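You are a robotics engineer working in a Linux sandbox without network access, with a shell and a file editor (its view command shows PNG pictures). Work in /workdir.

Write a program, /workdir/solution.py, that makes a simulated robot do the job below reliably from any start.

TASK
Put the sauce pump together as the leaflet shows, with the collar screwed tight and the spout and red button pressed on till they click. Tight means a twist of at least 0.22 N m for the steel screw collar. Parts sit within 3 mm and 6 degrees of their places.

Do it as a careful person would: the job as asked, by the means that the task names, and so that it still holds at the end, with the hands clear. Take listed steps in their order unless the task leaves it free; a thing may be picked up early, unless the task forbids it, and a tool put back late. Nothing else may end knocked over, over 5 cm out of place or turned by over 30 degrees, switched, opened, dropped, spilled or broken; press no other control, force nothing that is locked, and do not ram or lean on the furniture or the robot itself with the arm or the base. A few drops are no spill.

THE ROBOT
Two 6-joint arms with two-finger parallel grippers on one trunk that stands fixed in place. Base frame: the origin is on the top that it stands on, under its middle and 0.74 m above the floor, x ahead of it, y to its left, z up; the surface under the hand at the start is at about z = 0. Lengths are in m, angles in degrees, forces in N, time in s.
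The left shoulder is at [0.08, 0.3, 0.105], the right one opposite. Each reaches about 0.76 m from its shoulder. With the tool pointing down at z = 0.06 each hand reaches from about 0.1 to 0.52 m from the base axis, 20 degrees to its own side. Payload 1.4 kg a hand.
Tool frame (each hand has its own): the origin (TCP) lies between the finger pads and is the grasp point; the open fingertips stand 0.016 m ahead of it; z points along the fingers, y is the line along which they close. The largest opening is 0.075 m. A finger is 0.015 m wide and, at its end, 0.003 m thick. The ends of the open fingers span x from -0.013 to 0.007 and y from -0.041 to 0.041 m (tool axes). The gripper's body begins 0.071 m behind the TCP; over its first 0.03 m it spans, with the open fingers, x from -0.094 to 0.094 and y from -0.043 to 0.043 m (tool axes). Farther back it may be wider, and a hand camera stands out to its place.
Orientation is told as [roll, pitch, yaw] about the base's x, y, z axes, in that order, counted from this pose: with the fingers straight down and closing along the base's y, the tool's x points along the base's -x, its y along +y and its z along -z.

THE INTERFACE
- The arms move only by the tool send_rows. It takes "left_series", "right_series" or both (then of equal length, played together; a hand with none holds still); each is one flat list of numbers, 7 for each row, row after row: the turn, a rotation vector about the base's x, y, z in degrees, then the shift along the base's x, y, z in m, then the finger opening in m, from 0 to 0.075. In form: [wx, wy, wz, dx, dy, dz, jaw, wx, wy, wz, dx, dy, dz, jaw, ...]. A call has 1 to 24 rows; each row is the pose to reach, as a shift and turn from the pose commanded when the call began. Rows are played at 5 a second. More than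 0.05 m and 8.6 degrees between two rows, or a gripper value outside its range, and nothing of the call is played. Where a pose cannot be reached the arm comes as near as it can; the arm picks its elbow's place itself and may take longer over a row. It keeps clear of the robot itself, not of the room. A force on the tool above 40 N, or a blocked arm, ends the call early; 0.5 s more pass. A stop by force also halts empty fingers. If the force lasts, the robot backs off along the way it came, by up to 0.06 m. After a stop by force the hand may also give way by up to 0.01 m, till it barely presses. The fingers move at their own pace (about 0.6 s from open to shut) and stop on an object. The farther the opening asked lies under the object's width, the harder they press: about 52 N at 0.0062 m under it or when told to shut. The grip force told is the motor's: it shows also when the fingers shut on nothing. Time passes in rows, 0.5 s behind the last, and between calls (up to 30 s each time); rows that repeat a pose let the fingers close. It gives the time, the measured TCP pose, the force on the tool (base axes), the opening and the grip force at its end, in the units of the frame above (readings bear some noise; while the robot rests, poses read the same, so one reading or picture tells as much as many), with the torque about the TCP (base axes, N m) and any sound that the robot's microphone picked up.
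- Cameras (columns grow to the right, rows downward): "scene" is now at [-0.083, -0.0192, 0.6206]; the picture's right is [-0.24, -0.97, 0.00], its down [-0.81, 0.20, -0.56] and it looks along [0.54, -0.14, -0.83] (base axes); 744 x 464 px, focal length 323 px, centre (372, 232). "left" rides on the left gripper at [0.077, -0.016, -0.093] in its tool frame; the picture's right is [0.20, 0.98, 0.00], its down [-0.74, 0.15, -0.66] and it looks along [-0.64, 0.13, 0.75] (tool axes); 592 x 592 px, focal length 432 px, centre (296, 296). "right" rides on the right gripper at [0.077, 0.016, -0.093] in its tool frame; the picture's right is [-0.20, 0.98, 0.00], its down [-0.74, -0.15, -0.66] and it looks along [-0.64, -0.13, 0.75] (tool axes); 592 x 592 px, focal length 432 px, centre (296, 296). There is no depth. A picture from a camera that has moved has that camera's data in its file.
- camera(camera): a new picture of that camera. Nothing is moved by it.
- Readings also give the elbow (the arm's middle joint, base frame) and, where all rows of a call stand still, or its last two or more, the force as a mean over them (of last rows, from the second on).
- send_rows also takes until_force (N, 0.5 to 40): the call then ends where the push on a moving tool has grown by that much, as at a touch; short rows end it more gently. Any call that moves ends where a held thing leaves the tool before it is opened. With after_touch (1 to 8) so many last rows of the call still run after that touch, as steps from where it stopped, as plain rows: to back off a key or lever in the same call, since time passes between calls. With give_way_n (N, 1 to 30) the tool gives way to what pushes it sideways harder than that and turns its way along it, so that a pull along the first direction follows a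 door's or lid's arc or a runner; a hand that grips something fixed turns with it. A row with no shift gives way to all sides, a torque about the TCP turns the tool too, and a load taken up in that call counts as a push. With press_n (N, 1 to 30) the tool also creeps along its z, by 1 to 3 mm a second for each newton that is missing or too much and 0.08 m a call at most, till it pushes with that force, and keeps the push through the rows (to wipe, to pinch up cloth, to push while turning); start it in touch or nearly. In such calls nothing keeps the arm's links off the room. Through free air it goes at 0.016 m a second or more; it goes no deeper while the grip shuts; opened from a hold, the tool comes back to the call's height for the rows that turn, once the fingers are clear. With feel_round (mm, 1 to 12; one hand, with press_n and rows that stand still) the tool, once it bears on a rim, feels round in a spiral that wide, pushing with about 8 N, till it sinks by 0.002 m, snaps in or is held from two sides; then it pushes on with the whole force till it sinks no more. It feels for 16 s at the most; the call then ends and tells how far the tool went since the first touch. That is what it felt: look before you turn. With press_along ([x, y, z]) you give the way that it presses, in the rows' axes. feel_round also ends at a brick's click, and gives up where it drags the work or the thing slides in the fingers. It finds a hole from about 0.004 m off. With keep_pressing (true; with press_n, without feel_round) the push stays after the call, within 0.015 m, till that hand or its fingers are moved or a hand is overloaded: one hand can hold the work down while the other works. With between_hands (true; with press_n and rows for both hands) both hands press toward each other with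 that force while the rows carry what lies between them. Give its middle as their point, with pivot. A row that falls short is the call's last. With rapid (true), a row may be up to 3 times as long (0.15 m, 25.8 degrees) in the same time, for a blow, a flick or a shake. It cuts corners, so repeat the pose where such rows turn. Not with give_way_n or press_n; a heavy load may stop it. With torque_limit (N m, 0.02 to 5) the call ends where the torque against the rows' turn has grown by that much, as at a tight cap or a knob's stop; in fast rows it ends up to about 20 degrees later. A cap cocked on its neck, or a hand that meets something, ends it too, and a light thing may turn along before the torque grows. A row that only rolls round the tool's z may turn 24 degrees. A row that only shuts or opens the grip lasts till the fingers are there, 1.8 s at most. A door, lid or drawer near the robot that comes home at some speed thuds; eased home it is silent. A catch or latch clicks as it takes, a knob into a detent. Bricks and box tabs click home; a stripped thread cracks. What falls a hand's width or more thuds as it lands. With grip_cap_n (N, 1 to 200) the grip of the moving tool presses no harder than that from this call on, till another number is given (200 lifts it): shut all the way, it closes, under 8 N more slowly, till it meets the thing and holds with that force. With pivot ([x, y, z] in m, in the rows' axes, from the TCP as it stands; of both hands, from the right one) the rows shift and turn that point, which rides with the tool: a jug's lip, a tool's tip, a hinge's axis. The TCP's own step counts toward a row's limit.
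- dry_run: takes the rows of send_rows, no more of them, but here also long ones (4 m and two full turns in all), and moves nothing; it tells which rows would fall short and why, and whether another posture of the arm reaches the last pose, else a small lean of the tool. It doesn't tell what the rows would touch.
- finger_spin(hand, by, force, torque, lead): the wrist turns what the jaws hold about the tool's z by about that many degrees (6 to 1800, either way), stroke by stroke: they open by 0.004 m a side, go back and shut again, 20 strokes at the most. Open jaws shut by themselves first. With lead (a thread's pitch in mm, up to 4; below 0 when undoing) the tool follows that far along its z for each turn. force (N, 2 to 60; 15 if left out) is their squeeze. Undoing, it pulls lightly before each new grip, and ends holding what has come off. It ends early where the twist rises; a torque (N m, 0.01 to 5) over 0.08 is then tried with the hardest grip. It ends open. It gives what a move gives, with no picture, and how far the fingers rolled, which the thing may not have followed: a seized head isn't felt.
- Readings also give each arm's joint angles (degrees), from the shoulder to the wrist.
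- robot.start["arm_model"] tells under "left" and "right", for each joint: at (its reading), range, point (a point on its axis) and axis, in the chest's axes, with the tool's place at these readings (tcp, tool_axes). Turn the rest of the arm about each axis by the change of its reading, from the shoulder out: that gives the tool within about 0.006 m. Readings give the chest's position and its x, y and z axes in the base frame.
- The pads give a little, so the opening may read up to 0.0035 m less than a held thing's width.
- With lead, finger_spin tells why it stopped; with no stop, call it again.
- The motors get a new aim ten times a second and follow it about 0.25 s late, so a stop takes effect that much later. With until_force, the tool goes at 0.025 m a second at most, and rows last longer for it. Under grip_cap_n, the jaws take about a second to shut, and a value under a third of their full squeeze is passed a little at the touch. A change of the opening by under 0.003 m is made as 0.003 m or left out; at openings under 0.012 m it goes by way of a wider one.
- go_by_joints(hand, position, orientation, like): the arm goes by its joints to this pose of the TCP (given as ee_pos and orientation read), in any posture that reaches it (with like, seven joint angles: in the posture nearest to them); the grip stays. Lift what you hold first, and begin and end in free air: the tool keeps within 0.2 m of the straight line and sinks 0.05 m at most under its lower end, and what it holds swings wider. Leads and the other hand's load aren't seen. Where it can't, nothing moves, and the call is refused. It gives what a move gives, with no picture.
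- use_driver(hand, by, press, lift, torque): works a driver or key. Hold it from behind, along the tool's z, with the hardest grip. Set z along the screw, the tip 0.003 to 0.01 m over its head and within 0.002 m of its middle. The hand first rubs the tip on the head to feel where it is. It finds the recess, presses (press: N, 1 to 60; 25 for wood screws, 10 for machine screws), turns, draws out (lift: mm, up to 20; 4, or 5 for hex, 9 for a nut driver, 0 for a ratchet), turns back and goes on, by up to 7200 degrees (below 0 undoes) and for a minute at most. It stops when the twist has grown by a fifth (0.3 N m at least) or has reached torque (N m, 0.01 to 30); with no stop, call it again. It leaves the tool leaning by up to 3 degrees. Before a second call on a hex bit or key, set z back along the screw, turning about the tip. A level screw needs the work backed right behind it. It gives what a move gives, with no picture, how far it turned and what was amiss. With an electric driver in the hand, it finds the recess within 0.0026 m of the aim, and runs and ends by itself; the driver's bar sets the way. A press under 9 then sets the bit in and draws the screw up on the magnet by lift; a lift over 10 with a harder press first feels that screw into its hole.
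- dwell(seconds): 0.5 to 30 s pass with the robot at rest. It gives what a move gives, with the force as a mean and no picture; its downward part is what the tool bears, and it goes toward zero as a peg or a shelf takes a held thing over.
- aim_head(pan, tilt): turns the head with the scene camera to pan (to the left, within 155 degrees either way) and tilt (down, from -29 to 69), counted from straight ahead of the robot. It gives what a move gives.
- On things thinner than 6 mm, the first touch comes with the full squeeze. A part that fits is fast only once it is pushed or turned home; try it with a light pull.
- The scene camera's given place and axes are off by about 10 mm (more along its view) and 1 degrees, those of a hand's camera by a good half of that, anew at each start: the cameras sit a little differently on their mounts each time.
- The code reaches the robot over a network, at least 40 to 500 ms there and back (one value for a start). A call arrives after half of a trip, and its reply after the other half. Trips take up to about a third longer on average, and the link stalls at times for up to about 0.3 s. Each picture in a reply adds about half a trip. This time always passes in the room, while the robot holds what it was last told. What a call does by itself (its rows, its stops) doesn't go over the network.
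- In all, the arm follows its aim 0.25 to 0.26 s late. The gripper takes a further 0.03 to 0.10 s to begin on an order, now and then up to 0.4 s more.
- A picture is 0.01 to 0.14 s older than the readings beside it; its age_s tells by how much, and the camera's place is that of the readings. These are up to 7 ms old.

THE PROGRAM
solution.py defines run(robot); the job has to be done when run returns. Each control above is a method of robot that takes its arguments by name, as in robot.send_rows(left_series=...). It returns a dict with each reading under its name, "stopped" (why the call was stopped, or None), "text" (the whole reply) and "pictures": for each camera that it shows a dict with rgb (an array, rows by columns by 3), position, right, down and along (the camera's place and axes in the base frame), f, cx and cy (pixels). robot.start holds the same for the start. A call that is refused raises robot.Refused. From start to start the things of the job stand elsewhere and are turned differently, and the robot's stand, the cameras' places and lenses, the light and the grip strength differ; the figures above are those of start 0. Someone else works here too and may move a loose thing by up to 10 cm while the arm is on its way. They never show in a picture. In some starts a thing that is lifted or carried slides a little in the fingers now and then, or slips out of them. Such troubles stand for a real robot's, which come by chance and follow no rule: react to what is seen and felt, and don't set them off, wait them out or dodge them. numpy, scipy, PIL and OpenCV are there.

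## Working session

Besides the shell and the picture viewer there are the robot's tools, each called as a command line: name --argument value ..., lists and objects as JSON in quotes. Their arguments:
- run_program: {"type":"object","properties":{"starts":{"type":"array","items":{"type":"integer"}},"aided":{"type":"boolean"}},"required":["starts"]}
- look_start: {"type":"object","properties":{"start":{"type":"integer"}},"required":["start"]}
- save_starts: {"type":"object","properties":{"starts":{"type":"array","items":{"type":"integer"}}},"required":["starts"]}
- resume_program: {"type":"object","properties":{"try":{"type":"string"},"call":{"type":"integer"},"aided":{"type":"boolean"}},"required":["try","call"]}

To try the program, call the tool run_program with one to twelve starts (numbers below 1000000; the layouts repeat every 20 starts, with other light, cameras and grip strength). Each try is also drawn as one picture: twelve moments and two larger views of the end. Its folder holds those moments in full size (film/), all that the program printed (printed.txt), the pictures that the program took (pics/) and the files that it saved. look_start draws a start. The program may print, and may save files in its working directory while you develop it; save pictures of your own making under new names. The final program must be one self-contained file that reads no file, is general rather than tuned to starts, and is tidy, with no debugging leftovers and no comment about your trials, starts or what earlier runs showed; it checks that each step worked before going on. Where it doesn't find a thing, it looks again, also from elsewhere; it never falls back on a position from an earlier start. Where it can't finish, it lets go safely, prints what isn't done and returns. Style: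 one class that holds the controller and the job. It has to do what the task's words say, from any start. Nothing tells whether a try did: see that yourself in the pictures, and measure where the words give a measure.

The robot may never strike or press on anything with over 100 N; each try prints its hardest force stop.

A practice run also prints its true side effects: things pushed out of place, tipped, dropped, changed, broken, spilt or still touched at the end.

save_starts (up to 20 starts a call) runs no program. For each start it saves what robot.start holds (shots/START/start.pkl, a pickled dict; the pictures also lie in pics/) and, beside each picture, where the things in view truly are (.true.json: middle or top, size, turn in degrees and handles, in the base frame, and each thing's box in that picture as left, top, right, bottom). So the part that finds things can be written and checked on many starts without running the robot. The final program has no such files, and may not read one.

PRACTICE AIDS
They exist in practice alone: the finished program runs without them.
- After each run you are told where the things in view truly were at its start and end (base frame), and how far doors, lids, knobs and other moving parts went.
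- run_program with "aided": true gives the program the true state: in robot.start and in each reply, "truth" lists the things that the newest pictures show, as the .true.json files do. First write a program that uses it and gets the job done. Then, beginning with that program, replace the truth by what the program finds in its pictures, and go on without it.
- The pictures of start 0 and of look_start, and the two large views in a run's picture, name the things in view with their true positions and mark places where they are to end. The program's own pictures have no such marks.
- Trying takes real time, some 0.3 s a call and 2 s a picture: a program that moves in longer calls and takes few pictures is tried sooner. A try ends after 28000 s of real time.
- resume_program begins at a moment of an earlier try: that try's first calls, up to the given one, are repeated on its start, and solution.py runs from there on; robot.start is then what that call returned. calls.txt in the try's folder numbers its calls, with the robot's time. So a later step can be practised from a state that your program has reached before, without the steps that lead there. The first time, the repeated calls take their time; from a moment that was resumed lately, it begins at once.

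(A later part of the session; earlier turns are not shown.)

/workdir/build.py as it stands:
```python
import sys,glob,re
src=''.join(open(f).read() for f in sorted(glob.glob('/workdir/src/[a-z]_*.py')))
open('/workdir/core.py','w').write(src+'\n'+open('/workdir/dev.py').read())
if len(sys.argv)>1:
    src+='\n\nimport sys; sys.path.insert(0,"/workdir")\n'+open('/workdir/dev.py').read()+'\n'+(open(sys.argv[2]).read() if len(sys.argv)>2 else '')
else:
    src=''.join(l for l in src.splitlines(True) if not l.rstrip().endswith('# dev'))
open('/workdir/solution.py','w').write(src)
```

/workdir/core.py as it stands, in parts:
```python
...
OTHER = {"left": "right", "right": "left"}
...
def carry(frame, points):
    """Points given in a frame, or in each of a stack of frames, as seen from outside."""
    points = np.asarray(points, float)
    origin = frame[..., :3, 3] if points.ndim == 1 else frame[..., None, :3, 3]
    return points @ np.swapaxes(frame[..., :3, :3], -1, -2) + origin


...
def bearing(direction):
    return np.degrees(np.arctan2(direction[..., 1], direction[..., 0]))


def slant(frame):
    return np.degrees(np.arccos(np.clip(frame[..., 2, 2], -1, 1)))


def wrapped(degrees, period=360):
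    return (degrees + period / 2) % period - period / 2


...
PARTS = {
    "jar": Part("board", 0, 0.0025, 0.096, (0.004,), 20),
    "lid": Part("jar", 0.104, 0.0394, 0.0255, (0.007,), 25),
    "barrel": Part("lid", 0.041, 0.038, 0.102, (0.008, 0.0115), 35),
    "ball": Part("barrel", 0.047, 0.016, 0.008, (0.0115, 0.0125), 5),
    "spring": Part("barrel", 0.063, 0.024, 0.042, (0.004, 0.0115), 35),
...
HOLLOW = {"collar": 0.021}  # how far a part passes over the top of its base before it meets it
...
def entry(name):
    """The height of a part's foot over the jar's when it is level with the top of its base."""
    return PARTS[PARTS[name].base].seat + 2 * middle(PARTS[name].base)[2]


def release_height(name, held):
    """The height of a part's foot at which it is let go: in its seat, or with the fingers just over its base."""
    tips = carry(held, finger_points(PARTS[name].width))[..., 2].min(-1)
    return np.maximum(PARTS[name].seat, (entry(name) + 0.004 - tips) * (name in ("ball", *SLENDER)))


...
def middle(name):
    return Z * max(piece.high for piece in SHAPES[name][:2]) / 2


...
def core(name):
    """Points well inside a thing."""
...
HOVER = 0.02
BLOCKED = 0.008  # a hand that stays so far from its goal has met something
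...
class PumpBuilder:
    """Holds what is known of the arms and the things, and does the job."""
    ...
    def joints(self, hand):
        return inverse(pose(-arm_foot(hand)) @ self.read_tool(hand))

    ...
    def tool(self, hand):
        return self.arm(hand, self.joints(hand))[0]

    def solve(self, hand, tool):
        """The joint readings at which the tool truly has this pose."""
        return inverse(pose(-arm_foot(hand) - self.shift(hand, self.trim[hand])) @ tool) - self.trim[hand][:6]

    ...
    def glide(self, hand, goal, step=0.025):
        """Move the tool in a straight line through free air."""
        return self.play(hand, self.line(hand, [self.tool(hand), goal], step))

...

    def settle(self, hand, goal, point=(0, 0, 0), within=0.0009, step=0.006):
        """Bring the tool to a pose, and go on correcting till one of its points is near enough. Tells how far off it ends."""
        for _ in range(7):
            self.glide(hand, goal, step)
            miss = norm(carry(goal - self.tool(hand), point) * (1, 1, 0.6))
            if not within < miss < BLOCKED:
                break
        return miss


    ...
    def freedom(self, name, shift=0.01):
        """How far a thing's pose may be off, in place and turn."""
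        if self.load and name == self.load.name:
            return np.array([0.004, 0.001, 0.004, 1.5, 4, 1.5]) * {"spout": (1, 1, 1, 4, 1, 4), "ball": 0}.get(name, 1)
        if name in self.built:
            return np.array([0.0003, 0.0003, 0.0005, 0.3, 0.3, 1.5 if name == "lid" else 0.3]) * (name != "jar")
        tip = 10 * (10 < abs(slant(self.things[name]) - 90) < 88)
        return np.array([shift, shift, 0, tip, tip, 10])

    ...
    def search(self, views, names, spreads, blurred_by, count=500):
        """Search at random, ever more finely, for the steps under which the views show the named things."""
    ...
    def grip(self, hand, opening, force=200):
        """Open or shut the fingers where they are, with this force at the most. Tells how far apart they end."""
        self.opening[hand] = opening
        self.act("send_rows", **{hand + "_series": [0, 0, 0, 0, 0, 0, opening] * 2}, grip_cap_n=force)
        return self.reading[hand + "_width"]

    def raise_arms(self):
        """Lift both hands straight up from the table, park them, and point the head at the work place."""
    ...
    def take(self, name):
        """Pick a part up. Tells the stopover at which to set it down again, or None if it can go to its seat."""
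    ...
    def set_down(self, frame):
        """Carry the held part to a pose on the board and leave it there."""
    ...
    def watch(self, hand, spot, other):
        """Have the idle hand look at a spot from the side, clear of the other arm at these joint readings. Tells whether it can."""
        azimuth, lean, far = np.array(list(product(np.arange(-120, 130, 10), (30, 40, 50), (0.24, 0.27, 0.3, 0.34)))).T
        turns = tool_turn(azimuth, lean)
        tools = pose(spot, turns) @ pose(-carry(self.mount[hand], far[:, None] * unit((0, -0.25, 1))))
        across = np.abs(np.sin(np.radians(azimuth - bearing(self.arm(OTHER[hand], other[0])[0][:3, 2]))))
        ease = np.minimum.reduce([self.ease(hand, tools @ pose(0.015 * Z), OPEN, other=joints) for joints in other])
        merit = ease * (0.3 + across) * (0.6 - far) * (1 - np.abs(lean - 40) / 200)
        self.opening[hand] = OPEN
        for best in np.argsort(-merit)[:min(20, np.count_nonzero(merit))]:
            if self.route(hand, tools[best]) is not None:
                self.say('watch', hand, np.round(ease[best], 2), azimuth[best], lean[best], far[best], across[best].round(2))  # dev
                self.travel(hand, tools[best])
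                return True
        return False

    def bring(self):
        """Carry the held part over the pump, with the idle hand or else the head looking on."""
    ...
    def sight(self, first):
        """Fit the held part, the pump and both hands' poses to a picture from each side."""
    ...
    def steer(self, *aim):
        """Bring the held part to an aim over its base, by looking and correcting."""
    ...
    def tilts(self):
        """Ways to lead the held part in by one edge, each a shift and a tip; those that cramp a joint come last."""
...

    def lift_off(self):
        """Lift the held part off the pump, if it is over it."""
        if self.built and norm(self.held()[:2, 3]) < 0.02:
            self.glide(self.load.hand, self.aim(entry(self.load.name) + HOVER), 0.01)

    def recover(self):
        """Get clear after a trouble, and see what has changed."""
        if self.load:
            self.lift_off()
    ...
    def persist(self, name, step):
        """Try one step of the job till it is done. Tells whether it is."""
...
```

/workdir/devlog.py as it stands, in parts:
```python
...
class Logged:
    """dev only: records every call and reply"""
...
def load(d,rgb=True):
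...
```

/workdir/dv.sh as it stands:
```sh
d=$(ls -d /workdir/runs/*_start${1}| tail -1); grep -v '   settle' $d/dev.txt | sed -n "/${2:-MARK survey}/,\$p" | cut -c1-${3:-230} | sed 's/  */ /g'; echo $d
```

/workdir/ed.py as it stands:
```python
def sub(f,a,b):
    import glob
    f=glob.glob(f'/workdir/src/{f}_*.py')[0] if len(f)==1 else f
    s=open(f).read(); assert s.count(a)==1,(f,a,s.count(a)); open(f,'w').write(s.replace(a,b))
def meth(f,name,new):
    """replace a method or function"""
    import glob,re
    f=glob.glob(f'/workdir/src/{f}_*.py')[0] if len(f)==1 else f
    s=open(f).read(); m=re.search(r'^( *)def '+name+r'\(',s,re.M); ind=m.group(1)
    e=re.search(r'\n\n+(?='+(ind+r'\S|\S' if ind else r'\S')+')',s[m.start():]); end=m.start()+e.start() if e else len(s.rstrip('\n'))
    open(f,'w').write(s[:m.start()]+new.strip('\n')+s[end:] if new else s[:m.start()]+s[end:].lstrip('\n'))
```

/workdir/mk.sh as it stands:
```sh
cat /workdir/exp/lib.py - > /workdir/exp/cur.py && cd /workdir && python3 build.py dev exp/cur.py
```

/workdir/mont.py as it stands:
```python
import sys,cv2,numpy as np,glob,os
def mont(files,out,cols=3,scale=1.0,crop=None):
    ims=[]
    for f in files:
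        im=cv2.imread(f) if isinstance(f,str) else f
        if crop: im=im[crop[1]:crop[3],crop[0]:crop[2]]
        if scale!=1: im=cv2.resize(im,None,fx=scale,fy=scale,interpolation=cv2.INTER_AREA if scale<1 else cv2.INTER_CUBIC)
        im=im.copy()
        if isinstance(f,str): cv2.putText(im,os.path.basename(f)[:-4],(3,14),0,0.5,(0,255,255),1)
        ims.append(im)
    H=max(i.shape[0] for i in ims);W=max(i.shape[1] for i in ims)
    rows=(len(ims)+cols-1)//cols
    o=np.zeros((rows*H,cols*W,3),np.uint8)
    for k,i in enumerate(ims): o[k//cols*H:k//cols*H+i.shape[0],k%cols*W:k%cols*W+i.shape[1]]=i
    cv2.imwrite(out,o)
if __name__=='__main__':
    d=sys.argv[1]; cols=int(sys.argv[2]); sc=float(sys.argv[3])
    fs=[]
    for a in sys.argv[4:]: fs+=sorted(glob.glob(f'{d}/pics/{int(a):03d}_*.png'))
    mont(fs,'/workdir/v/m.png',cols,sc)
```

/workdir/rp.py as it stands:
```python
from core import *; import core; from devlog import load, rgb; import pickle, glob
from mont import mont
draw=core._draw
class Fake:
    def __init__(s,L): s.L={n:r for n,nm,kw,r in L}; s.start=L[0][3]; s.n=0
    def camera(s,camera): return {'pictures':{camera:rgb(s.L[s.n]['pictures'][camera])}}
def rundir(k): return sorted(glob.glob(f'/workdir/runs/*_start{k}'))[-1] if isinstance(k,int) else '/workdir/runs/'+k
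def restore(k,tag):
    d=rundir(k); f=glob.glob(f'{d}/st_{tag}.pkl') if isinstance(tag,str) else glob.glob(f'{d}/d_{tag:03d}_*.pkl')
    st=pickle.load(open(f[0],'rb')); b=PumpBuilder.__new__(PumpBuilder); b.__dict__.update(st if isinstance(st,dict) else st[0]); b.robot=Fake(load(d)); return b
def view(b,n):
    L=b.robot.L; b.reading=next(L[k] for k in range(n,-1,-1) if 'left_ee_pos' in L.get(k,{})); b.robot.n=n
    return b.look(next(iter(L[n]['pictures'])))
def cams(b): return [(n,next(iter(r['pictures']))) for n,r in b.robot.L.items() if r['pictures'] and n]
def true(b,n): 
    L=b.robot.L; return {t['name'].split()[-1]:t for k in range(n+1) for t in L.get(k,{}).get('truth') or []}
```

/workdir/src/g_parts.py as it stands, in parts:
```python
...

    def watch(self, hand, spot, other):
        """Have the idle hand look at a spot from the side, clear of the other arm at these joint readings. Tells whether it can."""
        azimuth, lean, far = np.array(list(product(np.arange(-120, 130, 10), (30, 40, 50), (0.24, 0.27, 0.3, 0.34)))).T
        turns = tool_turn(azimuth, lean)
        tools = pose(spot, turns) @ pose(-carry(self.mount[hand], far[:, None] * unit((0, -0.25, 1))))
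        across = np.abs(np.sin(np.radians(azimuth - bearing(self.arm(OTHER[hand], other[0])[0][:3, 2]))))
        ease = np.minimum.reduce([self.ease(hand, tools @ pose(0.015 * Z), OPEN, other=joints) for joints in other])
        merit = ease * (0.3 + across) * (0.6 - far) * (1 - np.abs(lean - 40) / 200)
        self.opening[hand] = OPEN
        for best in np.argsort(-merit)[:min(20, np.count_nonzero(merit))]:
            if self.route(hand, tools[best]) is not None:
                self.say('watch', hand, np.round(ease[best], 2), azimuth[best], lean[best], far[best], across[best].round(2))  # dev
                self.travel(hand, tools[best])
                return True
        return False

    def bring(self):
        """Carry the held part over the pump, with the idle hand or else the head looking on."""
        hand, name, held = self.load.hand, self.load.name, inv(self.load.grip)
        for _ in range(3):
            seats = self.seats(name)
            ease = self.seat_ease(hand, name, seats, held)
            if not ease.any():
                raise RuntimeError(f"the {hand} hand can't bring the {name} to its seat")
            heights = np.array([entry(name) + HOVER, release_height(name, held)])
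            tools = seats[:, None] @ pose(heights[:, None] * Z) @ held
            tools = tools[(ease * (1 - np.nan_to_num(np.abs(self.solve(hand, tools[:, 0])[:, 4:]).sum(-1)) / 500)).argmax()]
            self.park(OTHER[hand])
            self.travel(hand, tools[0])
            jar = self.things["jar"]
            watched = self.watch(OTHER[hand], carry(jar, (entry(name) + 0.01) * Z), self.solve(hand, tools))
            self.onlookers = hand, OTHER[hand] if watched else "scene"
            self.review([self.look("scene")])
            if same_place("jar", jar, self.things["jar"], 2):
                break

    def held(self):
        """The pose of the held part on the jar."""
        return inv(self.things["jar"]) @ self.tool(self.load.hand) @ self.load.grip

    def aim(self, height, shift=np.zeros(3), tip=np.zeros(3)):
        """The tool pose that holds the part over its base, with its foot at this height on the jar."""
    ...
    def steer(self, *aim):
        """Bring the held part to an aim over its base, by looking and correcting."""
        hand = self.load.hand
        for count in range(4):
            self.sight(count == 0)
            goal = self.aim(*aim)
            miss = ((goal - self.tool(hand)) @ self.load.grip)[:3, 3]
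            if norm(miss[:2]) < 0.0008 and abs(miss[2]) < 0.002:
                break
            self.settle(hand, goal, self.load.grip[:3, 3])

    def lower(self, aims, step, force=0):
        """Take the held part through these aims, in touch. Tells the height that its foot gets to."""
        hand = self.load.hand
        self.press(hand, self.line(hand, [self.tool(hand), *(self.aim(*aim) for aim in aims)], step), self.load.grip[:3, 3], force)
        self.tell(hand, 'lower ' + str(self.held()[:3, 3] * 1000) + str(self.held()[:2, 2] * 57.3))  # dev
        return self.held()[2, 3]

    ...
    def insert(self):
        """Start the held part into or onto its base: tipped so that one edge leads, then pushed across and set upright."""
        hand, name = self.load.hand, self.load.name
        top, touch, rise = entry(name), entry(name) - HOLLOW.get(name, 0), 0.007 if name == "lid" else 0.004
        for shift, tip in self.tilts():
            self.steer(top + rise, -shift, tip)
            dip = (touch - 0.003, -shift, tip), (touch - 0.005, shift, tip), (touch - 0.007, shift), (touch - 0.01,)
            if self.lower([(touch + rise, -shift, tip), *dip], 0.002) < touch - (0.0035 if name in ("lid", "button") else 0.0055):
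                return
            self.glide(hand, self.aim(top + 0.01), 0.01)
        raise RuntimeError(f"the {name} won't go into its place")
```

View /workdir/v/m.png

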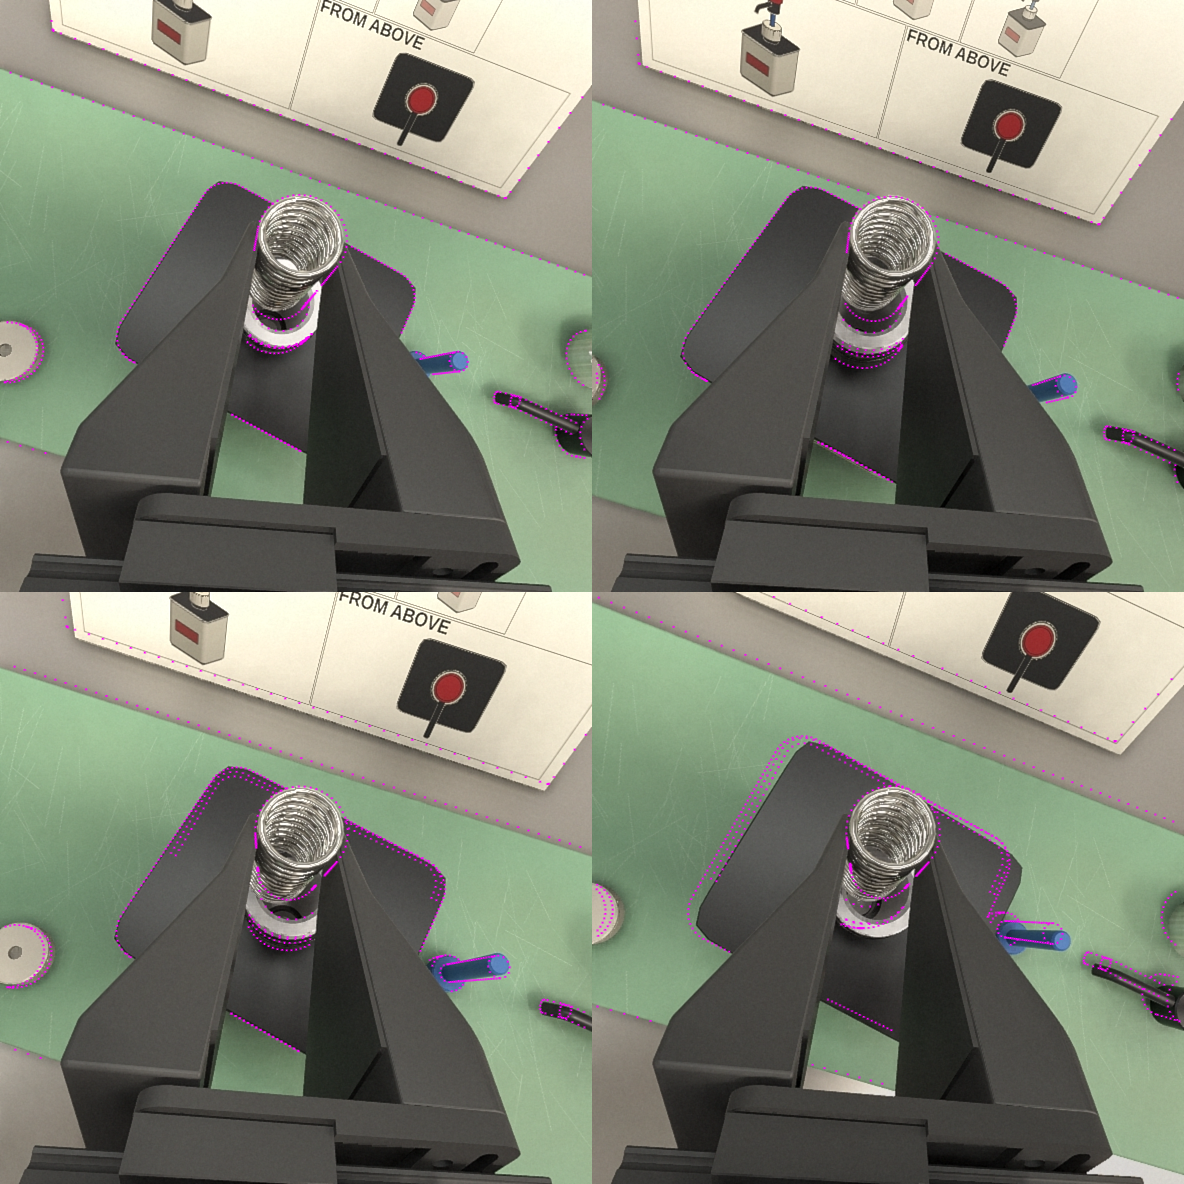

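```bash
cd /workdir && export OMP_NUM_THREADS=1 OPENBLAS_NUM_THREADS=1 && cat > t1.py <<'E'
from rp import *
import re
rows=[]; 
for d in sorted(glob.glob('runs/03[4-9]_*')+glob.glob('runs/04[12]_*')):
    try: L={n:r for n,nm,kw,r in load(d)}
    except Exception: continue
    last=None
    for f in sorted(glob.glob(d+'/d_*_sight_*.pkl')):
        n=int(f.split('/')[2][2:5]); st=pickle.load(open(f,'rb'))[0]; ld=st['load']
        r=next(L[j] for j in range(n,-1,-1) if 'left_ee_pos' in L.get(j,{})); F=r[ld.hand+'_contact_force']
        rows.append((F[2],np.hypot(*F[:2]),d[5:],n,ld.name))
        if 'scene' in st['onlookers'] and last!=ld.name: print('no watcher',d,n,ld.name); last=ld.name
print(len(rows), np.percentile([r[0] for r in rows],[1,10,50,90,97,99]), np.percentile([r[1] for r in rows],[50,90,99]))
for r in sorted(rows,reverse=True)[:32]: print('%.1f %.1f'%r[:2],*r[2:],end=' | ')
E
python3 t1.py; echo; sh dv.sh 153 'MARK jar' 190 | sed '/MARK lid/q' | cut -c1-190 | grep -v ' 0 False' | head -50
```

```text
[44 94s] MARK jar wall 287 cpu 37 mem 523
[44 94s] take lid right 0.95 lean 25 False
[47 99s] find lid scene 103 [ 346.8 -135.5 12. ]
[47 99s] take lid right 0.96 lean 30 False
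[50 103s] seen 0.81 [ 0.1 -0.2 0. ] [-0.1 -0.1 -0.1 -0.1 0.1 0.1 0.2 0.6 -0.1]
[54 111s] shut tcp [ 344.6 -138. 43.5] F [0.9 0.4 0.2] T [2. 7. 4.] w 38.1 g 51 | 
[56 116s] watch left 0.99 -60.0 50.0 0.3 0.98
[60 119s] sight grip [-0.8 -0.7 0.7] [ 0. -0.1 0.1] jar [ 0.3 -0.1] tool [-1.1 -0.6 -0. ] [69 56 48 79 48 79] at [ -0.1 -2.2 130.2]
[63 124s] sight grip [ 0.3 0.2 -0.3] [ 0. 0. -0.] jar [-0.7 0.7] tool [ 0.8 0.2 -0.4] [74 53 68 82 68 82] at [ 3.2 1.8 119.5]
[66 126s] sight grip [ 0. -0. -0.] [0. 0. 0.] jar [ 0.1 -0.4] tool [ 0.1 -0.3 -0.3] [75 50 60 82 60 82] at [ 2.3 2.5 119.5]
[67 130s] lower [ 2.8 4.9 112.1][-1.4 -1.6] tcp [280.7 -1.7 155.6] F [-0.2 -1.3 1.2] T [ 8. 13. 3.] w 38.1 g 51 | 
[70 132s] sight grip [ 0.4 0.6 -0.4] [ 0.2 -0. -0.1] jar [-0.7 0.3] tool [ 0.2 0.3 -0.5] [81 66 70 74 70 74] at [ -2.5 -4.8 113. ]
[74 136s] sight grip [ 0.1 -0.1 -0.1] [0. 0. 0.] jar [0.1 0.1] tool [-0.1 -0.2 0.2] [80 45 54 78 54 78] at [ -2.9 1.9 120.4]
[75 141s] lower [ 1.5 3.5 110.8][-0.4 -2. ] tcp [280.3 -2.9 154.1] F [-0.2 -1.1 1.5] T [ 5. 14. 6.] w 38.1 g 51 | 
[78 142s] sight grip [-0.1 0.1 0.1] [-0. -0.1 -0. ] jar [-0. 0.2] tool [ 0. -0.2 0.2] [82 63 26 76 26 76] at [ -1.1 -2.6 113.9]
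[83 147s] sight grip [ 0.2 0.1 -0.2] [-0. 0. -0.1] jar [ 0.1 -0.3] tool [ 0.5 0.2 -0.3] [80 71 42 80 42 80] at [ -1.7 -1.9 118.5]
[86 149s] sight grip [ 0. -0.2 -0. ] [ 0.2 -0. 0.3] jar [ 0.4 -0.2] tool [ 0.6 -0.1 -0.3] [80 70 59 76 59 76] at [ -2. -2.8 119.7]
[87 154s] lower [ -1. -0.5 110.9][-0.6 -0.9] tcp [278.2 -6.3 154.2] F [0.5 0. 3.6] T [-11. 24. 1.] w 38.1 g 50 | 
[90 155s] sight grip [ 0.5 0.1 -0.2] [-0.4 1.6 -0.6] jar [ 0.9 -0.6] tool [-0.3 -0.3 0.2] [80 63 89 68 89 68] at [ -2.9 -0.6 111.9]
[94 159s] sight grip [ 0.1 -0.1 -0.1] [0. 0.1 0.1] jar [-0.2 0.2] tool [-0.3 0.1 0.1] [77 49 50 71 50 71] at [ 2.6 2. 119.2]
[95 164s] lower [ 1.9 1.8 111.3][-0.9 -1.4] tcp [281.4 -4.8 154.4] F [-0.9 0.7 1.2] T [ 2. 11. 0.] w 38.1 g 51 | 
[96 165s] TROUBLE lid the lid won't go into its place 
[96 165s] MARK trouble_96 wall 435 cpu 53 mem 523
[101 177s] watch left 0.99 -60.0 50.0 0.3 0.99
[105 180s] sight grip [0. 0. 0.] [-0.1 0.1 -0. ] jar [-0.2 -0.5] tool [-1.2 0.1 -0.2] [81 51 79 81 79 81] at [ -2.9 -3.4 130.3]
[110 187s] sight grip [ 0. -0. -0.] [ 0. -0.1 -0. ] jar [-0.3 0.8] tool [-0.2 0.1 -0.4] [76 45 70 80 70 80] at [ 2.4 1.3 118.6]
[113 189s] sight grip [-0. -0. 0.] [ 0. -0. 0.] jar [-0.2 0.4] tool [ 0.7 -0.2 -0.3] [77 41 70 80 70 80] at [ 3.6 1.4 119.9]
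[116 191s] sight grip [-0. 0. 0.] [-0. 0. -0.] jar [-0. 0.1] tool [ 0.1 -0.1 -0.1] [79 41 54 79 54 79] at [ 2.5 2.6 119.6]
[117 196s] lower [ 1.4 3.1 111.9][-1.2 -1.5] tcp [280.1 -2.8 155.1] F [-1. -1.3 1.1] T [2. 9. 0.] w 38.1 g 50 | 
[120 197s] sight grip [-0. 0. 0.1] [-0. -0. -0.] jar [-0.2 -0.1] tool [-0.1 -0.2 -0.1] [79 58 38 78 38 78] at [ 0.2 0.3 113.3]
[126 203s] sight grip [ 0. 0. -0.1] [ 0. 0. -0.] jar [-0.3 0. ] tool [ 0.4 0.1 -0. ] [79 44 56 77 56 77] at [ -2.1 1.7 118.8]
[129 205s] sight grip [ 0.1 0.1 -0.1] [ 0. -0. -0.] jar [-0.4 0.3] tool [ 0.5 0.1 -0. ] [80 45 62 78 62 78] at [ -1.6 1.7 118.9]
[135 210s] sight grip [-0.2 -0.2 0.2] [-0. 0. -0.] jar [ 0.4 -0. ] tool [ 0. -0.4 0.1] [80 43 56 81 56 81] at [ -3.3 2. 118.8]
[137 216s] lower [ 2. 2.3 111.1][-0.6 -1.4] tcp [280.6 -3.4 154.3] F [ 0.2 -1.2 1.6] T [ 8. 16. 3.] w 38.1 g 51 | 
[140 217s] sight grip [-0.1 0. 0.1] [-0. -0.1 0. ] jar [ 0. -0.1] tool [ 0.3 -0.4 -0.1] [82 63 58 76 58 76] at [ -0.7 -2.6 114. ]
[144 221s] sight grip [ 0. 0. -0.] [0. 0. 0.] jar [-0.2 0.1] tool [-0.1 0.3 -0.5] [80 65 41 79 41 79] at [ -2.4 -2.2 119.2]
[145 226s] lower [ -3.3 -0.5 111.1][-0.2 -0.6] tcp [275.4 -5.8 154.4] F [ 0.5 -0.8 4.5] T [-4. 30. 7.] w 38.1 g 51 | 
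[148 227s] sight grip [ 0.4 -0. -0.2] [-0.1 1. -0.3] jar [-0. 0.1] tool [-0.7 -0.3 0.4] [77 61 43 79 43 79] at [ -1.9 -1.8 111.9]
[153 232s] sight grip [ 0.1 -0.1 -0.1] [-0. 0. 0.] jar [0.1 0.1] tool [0.3 0.1 0.4] [77 51 36 78 36 78] at [ 2.4 1.8 118.5]
[154 237s] lower [ 2.7 2.7 111.7][-0.8 -1.8] tcp [281.1 -2.9 154.8] F [-0.8 -2.6 1. ] T [ 5. 12. 1.] w 38.1 g 50 | 
[155 238s] TROUBLE lid the lid won't go into its place 
[155 238s] MARK trouble_155 wall 567 cpu 66 mem 523
[162 253s] down tcp [ 399.8 -170.9 45.9] F [-0.1 -0.1 3. ] T [-8. 19. 0.] w 37.8 g 49 | 
[163 254s] relaxed tcp [ 400.9 -172.2 46.4] F [-0.5 -0.2 -1.4] T [0. 0. 1.] w 37.8 g 49 | 
[165 257s] take lid right 0.98 lean 25 False
[168 260s] seen 0.78 [2.7 0.8 0. ] [-0.1 0. -0.1 -0.2 0.2 0.2 -0.7 1.1 1.3]
[173 268s] shut tcp [ 400.5 -171. 46. ] F [-0.5 -0.2 0.1] T [ 1. -5. 0.] w 38.1 g 51 | 
[175 274s] watch left 0.98 -50.0 50.0 0.3 0.99
[179 277s] sight grip [ 0.1 0.1 -0.4] [ 0.1 -0. -0. ] jar [-0.1 -0.7] tool [-1.9 0.3 -0.7] [74 56 80 79 80 79] at [ 0.5 0.8 134.4]
[185 285s] sight grip [-0. -0. 0.] [-0. 0. 0.] jar [ 0.1 -0.1] tool [ 0.8 -0.4 -0.1] [75 74 65 75 65 75] at [ 2.6 2.3 117.8]Traceback (most recent call last):
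  File "/workdir/t1.py", line 12, in <module>
    if 'scene' in st['onlookers'] and last!=ld.name: print('no watcher',d,n,ld.name); last=ld.name
                  ~~^^^^^^^^^^^^^
KeyError: 'onlookers'
```

```bash
cd /workdir && export OMP_NUM_THREADS=1 OPENBLAS_NUM_THREADS=1 && sed -i "s/'scene' in st\['onlookers'\]/'scene' in st.get('onlookers',())/" t1.py && python3 t1.py; echo; cat > t2.py <<'E'
from rp import *
np.set_printoptions(precision=1)
for n in (60,66,74,86,94,116,144,179,185):
    b=restore(153,n); L=b.robot.L; b.reading=next(L[j] for j in range(n,-1,-1) if 'left_ee_pos' in L.get(j,{})); t=true(b,n)
    lid=b.tool('right')@b.load.grip; jar=b.things['jar']
    print(n,'jar err',(carry(jar,middle('jar'))-t['jar']['centre'])*1000,round(wrapped(bearing(jar[:3,0])-t['jar']['yaw'],180),1),'lid err',(carry(lid,middle('lid'))-t['lid']['centre'])*1000,round(wrapped(bearing(lid[:3,0])-t['lid']['yaw'],180),1),round(slant(lid),1),t['lid']['tilt'],t['jar']['yaw'],t['lid']['yaw'])
E
python3 t2.py
```

```text
no watcher runs/038_start102 192 collar
no watcher runs/038_start102 390 button
no watcher runs/038_start109 349 collar
no watcher runs/038_start118 111 spring
no watcher runs/041_start142 176 collar
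no watcher runs/041_start142 346 spout
no watcher runs/041_start142 380 button
no watcher runs/041_start147 528 button
no watcher runs/041_start149 38 lid
no watcher runs/041_start149 227 collar
no watcher runs/041_start149 405 spout
no watcher runs/042_start158 112 spring
1463 [-3.1 -1.6 -0.4  0.7  1.5  2.3] [0.8 1.8 3.9]
19.7 3.8 042_start158 178 spring | 16.9 3.1 042_start158 169 spring | 15.3 2.4 042_start158 166 spring | 13.7 1.9 042_start158 159 spring | 12.9 2.7 042_start158 150 spring | 10.9 2.0 042_start158 141 spring | 6.3 1.7 042_start158 132 spring | 3.8 1.7 042_start158 128 spring | 3.3 4.1 041_start147 250 piston | 3.3 1.1 038_start113 163 spring | 3.0 5.1 041_start146 116 barrel | 2.8 1.5 042_start151 363 spout | 2.6 1.2 037_start103 405 button | 2.5 2.8 042_start152 67 barrel | 2.4 2.3 041_start147 232 piston | 2.3 4.4 041_start140 70 barrel | 2.2 3.4 038_start111 307 collar | 2.2 3.4 038_start118 168 collar | 2.1 5.2 034_start8 93 lid | 2.0 3.4 038_start113 167 spring | 2.0 1.1 041_start143 111 ball | 2.0 1.0 038_start114 139 ball | 1.9 4.9 037_start119 176 ball | 1.9 4.9 034_start16 81 lid | 1.9 1.5 042_start153 264 ball | 1.9 0.6 041_start145 174 piston | 1.8 3.0 041_start147 241 piston | 1.8 2.4 034_start18 365 button | 1.8 2.0 041_start144 385 spout | 1.8 1.8 034_start7 268 piston | 1.8 1.3 042_start153 239 barrel | 1.7 3.8 034_start16 46 lid | 
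60 jar err [1.6 0.1 0. ] 1.0 lid err [ 1.5 -0.9  1.1] 0.4 0.9 1 0.0 -179.0
66 jar err [0.9 0.4 0. ] -0.5 lid err [ 1.4 -0.   0.4] -0.1 4.0 4 0.0 180.0
74 jar err [0.4 0.8 0. ] -0.3 lid err [ 2.4 -1.1  0.3] 0.4 4.0 4 0.0 -180.0
86 jar err [0.8 0.6 0. ] -1.8 lid err [ 1.5 -1.3  0.6] -0.3 4.0 4 0.0 179.0
94 jar err [1.5 0.2 0. ] -0.6 lid err [ 1.3 -0.6  0.1] 0.2 3.9 4 0.0 179.0
116 jar err [0.7 1.  0. ] -0.4 lid err [0.3 0.7 0.5] 0.2 4.2 4 0.0 179.0
144 jar err [0.1 1.1 0. ] -0.3 lid err [ 1.6 -0.3  0. ] 0.4 3.9 4 0.0 -180.0
179 jar err [0.1 0.6 0. ] -0.3 lid err [-0.5  0.3  0.3] 0.4 0.6 0 0.0 178.0
185 jar err [0.3 0.6 0. ] -0.3 lid err [0.1 0.1 0.7] 0.5 3.8 4 0.0 179.0
```

View /workdir/runs/042_start153/d_116_sight_lid.jpg

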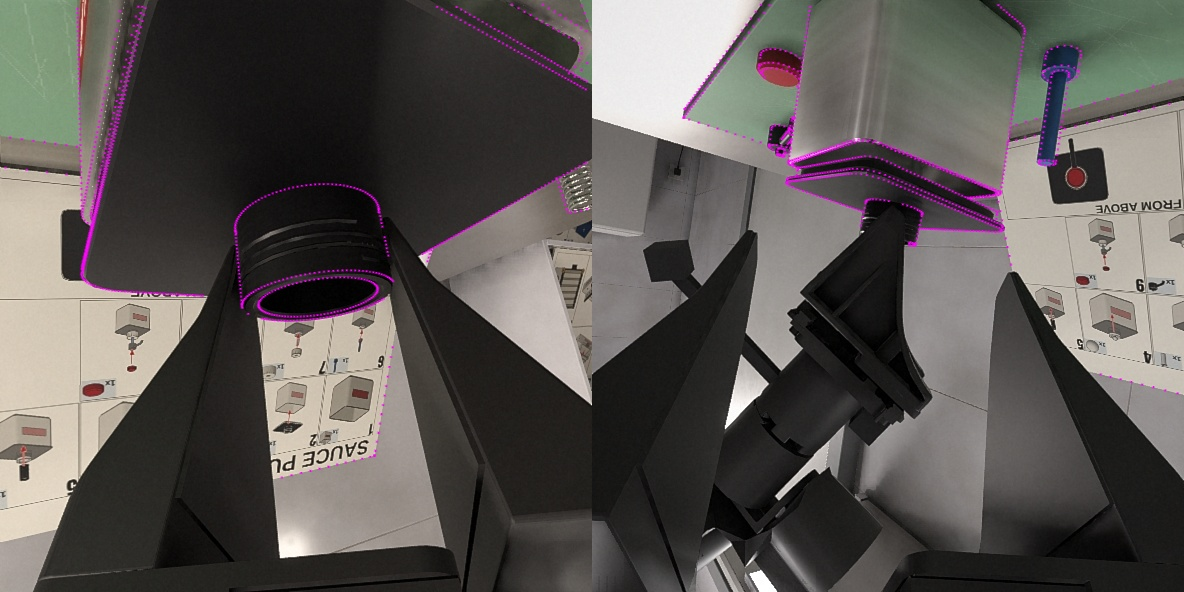

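```bash
cd /workdir && export OMP_NUM_THREADS=1 OPENBLAS_NUM_THREADS=1 && cat > t3.py <<'E'
import glob,re,sys,collections,numpy as np
from core import *
res=collections.defaultdict(list)
for d in sorted(sum((glob.glob('runs/'+p+'_*') for p in sys.argv[1:]),[])):
    name=None; tries=[]; prev=''
    for l in open(d+'/dev.txt'):
        m=re.search(r'\] take (\w+)',l)
        if m: name=m.group(1)
        m=re.search(r'\] lower \[([^\]]*)\]',l)
        if m and 'sight' in prev and name!='ball':
            z=float(m.group(1).split()[2])/1000; touch=entry(name)-HOLLOW.get(name,0); ok=z<touch-(0.0035 if name in ("lid", "button") else 0.0055)
            res[name,d[-3:]].append(int(ok))
        prev=l
for nm in PARTS:
    v={k[1]:''.join(map(str,x)) for k,x in res.items() if k[0]==nm}
    print(nm,len(v),{k:x for k,x in v.items() if '0' in x})
E
python3 t3.py 037 038 041 042; grep -h -A2 'take lid' runs/04[12]_*/dev.txt >/dev/null; for d in runs/04[12]_*; do sed -n '/MARK jar/,/MARK lid/p' $d/dev.txt | grep ' lower' | head -1 | sed 's/  */ /g; s/tcp \[[^]]*\]//' | cut -c1-100; done
```

```text
jar 0 {}
lid 40 {'101': '01', '104': '001', '119': '001', '105': '01', '109': '01', '111': '01', '112': '01', '114': '001', '127': '001', '142': '01', '145': '01', '147': '01', '149': '01', '150': '01', '153': '00000000001', '155': '01'}
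barrel 40 {'104': '001', '108': '01', '146': '01'}
ball 0 {}
spring 40 {'109': '00001', '113': '001', '158': '00'}
piston 39 {}
collar 39 {}
spout 38 {}
button 37 {'147': '01', '157': '0001'}
[43 86s] lower [ 0.1 -0.2 106.6][-0.7 -0.5]  F [-1.2 0.1 -3.1] T [4. 0. 3.] w 38.1 g 52 | 
[62 122s] lower [ -1.2 -0.9 106. ][ 0.3 -0.4]  F [-1.6 0.9 -1.3] T [ 4. -3. 5.] w 37.9 g 53 | 
[43 81s] lower [ 0.1 4.8 110.3][ 0. -2.]  F [0.3 1.3 2.6] T [-13. 12. -5.] w 37.8 g 60 | 
[61 129s] lower [ -1.1 -0.4 106.2][ 0.8 -0.9]  F [-1.2 0.4 -1. ] T [4. 4. 2.] w 37.8 g 50 | 
[47 90s] lower [ 0.3 -0.5 104. ][-0. 0.4]  F [-0.6 -0.5 -0.3] T [ 7. -2. 3.] w 38.1 g 57 | 
[64 142s] lower [ 1.6 -3.5 112.3][-1.1 1.4]  F [-2.5 0.9 2. ] T [ 5. -15. 8.] w 38.0 g 56 | 
[64 123s] lower [ -1.4 1. 107.4][ 1. -0.9]  F [-0.4 0.7 -0.9] T [-9. -1. 0.] w 37.6 g 57 | 
[82 173s] lower [ 2.3 -3.6 112.6][-1.4 1.7]  F [-0.4 -1.2 3.6] T [11. 28. 4.] w 38.1 g 59 | 
[73 166s] lower [ 0.1 0.1 104.7][-0. 0.1]  F [-1.2 0.5 -2.2] T [ 0. -3. 2.] w 38.1 g 52 | 
[52 85s] lower [ 1.2 2.7 108.8][-0.4 -1.6]  F [-1. 1.3 -2.3] T [-7. 2. 0.] w 38.2 g 55 | 
[52 102s] lower [ 3.3 1.6 111.3][-1.5 -1.2]  F [-1.6 2.1 1.1] T [-14. 10. -3.] w 38.1 g 50 | 
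[61 124s] lower [ -0.3 1.9 105.1][ 0.3 -0.2]  F [1.4 0. 0.5] T [ 5. -1. -6.] w 37.8 g 52 | 
[45 95s] lower [ 1.2 0.7 105.7][-0.5 -0.7]  F [ 0.8 0.6 -0.4] T [3. 3. 2.] w 38.1 g 54 | 
[67 130s] lower [ 2.8 4.9 112.1][-1.4 -1.6]  F [-0.2 -1.3 1.2] T [ 8. 13. 3.] w 38.1 g 51 | 
[43 97s] lower [ 0.7 1.2 106.6][-0.6 -0.8]  F [-0.2 0.9 -1.6] T [ 1. -2. 1.] w 38.1 g 57 | 
[48 104s] lower [ 4.2 -3.1 111.7][-1.4 1.2]  F [-0.8 0.6 0.9] T [ 5. -9. -2.] w 37.9 g 49 | 
[49 103s] lower [ 1. -1.7 106.8][-0.4 0.4]  F [-0.7 1.9 -1.4] T [-4. -2. -3.] w 37.9 g 60 | 
[65 149s] lower [ 0.7 -0.1 105.2][-0.6 0.8]  F [-1.1 0.2 -0.5] T [ 1. 1. -3.] w 38.0 g 51 | 
[45 92s] lower [ 1. 0.2 104.7][-1. -0.5]  F [-1.7 1.1 -1.3] T [2. 4. 1.] w 38.1 g 59 | 
[63 117s] lower [ 0.6 -0. 107.4][-0.3 0.8]  F [ 0.2 1.2 -0.6] T [ 1. -3. -4.] w 38.2 g 60 | 
```

```bash
cd /workdir && export OMP_NUM_THREADS=1 OPENBLAS_NUM_THREADS=1 && cp -r src src_042 && python3 - <<'E'
from ed import *
sub('c','''            if not within < miss < BLOCKED:
                break
        return miss''','''            if not within < miss < BLOCKED or self.bears(hand):
                break
        return miss''')
sub('c','''    def settle(self''','''    def bears(self, hand):
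        """Whether the hand presses down on something."""
        return self.reading[hand + "_contact_force"][2] > 4.5

    def settle(self''')
sub('g','''            self.settle(hand, goal, self.load.grip[:3, 3])
''','''            self.settle(hand, goal, self.load.grip[:3, 3])
            if self.bears(hand):
                raise RuntimeError(f"the {self.load.name} meets the pump too early")
''')
sub('g','''            self.glide(hand, self.aim(top + 0.01), 0.01)
''','''            self.lower([(top + 0.01,)], 0.005)
''')
meth('h','lift_off','''
    def lift_off(self):
        """Lift the held part till it is clear of the pump, if it is in or on it."""
        height = entry(self.load.name) + HOVER if self.built else 0
        for _ in range(5):
            if self.built and norm(self.held()[:2, 3]) < 0.025 and self.held()[2, 3] < height - 0.005:
                self.glide(self.load.hand, self.aim(height), 0.008)
''')
sub('d','''            return np.array([0.004, 0.001, 0.004, 1.5, 4, 1.5]) * {"spout": (1, 1, 1, 4, 1, 4), "ball": 0}.get(name, 1)
''','''            # The spring's outline is too soft to tell one hand camera how far away it is.
            scales = {"spout": (1, 1, 1, 4, 1, 4), "ball": 0, "spring": "scene" not in self.onlookers}
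            return np.array([0.004, 0.001, 0.004, 1.5, 4, 1.5]) * scales.get(name, 1)
''')
E
python3 build.py >/dev/null; cat > t1.py <<'E'
from rp import *
import textwrap,time
src=open('src/g_parts.py').read(); src=textwrap.dedent(src[src.index('    def watch'):src.index('    def bring')])
cases=[('038_start102',192),('038_start102',390),('038_start109',349),('038_start118',111),('041_start142',176),('041_start142',346),('041_start142',380),('041_start147',528),('041_start149',38),('041_start149',227),('041_start149',405),('042_start158',112)]
for k,n in cases:
    b=restore(k,n); L=b.robot.L; b.reading=next(L[j] for j in range(n,-1,-1) if 'left_ee_pos' in L.get(j,{}))
    hand,name=b.load.hand,b.load.name; b.trim[OTHER[hand]]=b.calibrated[OTHER[hand]]
    tools=np.array([b.tool(hand),b.aim(release_height(name,inv(b.load.grip)))]); b.travel=lambda *a:None
    out=[]; b.say=lambda *a: out.append(a[2:])
    for grid in ('np.arange(-120, 130, 10), (30, 40, 50), (0.24, 0.27, 0.3, 0.34)','np.arange(-140, 150, 10), (10, 20, 30, 40, 50, 60, 70), (0.21, 0.24, 0.27, 0.3, 0.34, 0.38, 0.43)'):
        g=dict(core.__dict__); exec(src.replace('np.arange(-120, 130, 10), (30, 40, 50), (0.24, 0.27, 0.3, 0.34)',grid),g); t0=time.time()
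        if not g['watch'](b,OTHER[hand],carry(b.things['jar'],(entry(name)+.01)*Z),b.solve(hand,tools)): out.append(None)
    print(k,name,hand,b.things['jar'][:2,3].round(2).tolist(),b.joints(hand).round().astype(int),out,round(time.time()-t0,1))
E
python3 t1.py
```

```text
038_start102 collar right [0.29, 0.12] [ 61  24 -38  66  -1   6] [None, (0.27, -50.0, 60.0, 0.27, 0.95)] 0.5
038_start102 button right [0.28, 0.12] [ 60  27 -48  72   2   2] [None, (0.78, -50.0, 60.0, 0.27, 0.92)] 0.1
038_start109 collar left [0.28, -0.13] [-63  27 -42  65   0   4] [None, None] 0.8
038_start118 spring left [0.33, -0.02] [-80  18  -8  70  55  93] [None, (0.04, 80.0, 70.0, 0.3, 0.93)] 0.2
041_start142 collar right [0.29, 0.12] [ 61  24 -37  65  -1   5] [None, (0.13, -50.0, 60.0, 0.27, 0.95)] 0.5
041_start142 spout right [0.28, 0.12] [ 51  25 -35  66  37 -36] [None, None] 0.1
041_start142 button right [0.28, 0.12] [ 60  19 -32  60   3   2] [None, (0.86, -50.0, 60.0, 0.27, 0.92)] 0.1
041_start147 button left [0.29, -0.11] [-61   7 -11  41   0  -3] [None, (0.31, 50.0, 70.0, 0.24, 0.95)] 1.8
041_start149 lid left [0.28, -0.13] [-60  35 -42  69 -12  22] [None, None] 3.6
041_start149 collar left [0.28, -0.13] [-63  26 -41  64   1   1] [None, None] 1.7
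041_start149 spout left [0.28, -0.13] [-64  26 -41  64   4  -2] [None, None] 0.8
042_start158 spring left [0.33, -0.02] [-80  18  -9  72  55  92] [None, (0.32, 80.0, 70.0, 0.3, 0.93)] 0.2
```

```bash
cd /workdir && export OMP_NUM_THREADS=1 OPENBLAS_NUM_THREADS=1 && python3 - <<'E'
from ed import *
sub('g','''np.arange(-120, 130, 10), (30, 40, 50), (0.24''','''np.arange(-120, 130, 10), range(30, 80, 10), (0.24''')
sub('g','''* (1 - np.abs(lean - 40) / 200)''','''* np.interp(lean, (30, 40, 50, 60, 70), (0.95, 1, 0.95, 0.4, 0.25))''')
E
sh mk.sh <<'E'
def run(robot):
    b=PumpBuilder(Logged(robot)); b.raise_arms(); b.persist('jar',partial(b.add,'jar'))
    b.snap=lambda *a:None
    def go():
        for _ in range(4):
            stop=None if b.load else b.take('lid')
            if stop is None: break
            b.set_down(stop)
        b.bring(); t=entry('lid')
        while len(done)<12:
            k=len(done); s,tip=b.tilts()[k//3]; v=(k+k//3)%3
            dip=[[(t-.003,-s,tip),(t-.005,s,tip),(t-.007,s),(t-.01,)],
                 [(t-.0015,-s,tip),(t-.0025,2.2*s,tip),(t-.007,2.2*s),(t-.01,)],
                 [(t-.001,-s,tip),(t-.002,3.2*s,tip),(t-.006,2.4*s),(t-.01,)]][v]
            b.steer(t+.007,-s,tip); jar=b.things['jar']
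            z=b.lower([(t+.007,-s,tip),*dip],.002); done.append(z)
            b.lower([(t+.012,)],.004); b.lift_off(); b.sight(False)
            b.say('RESULT',v,k//3,round(z*1000,1),round(norm((b.things['jar']-jar)[:2,3])*1000,1))
    done=[]
    b.persist('lid',go); b.say('END')
E
```

```text
(no output)
```

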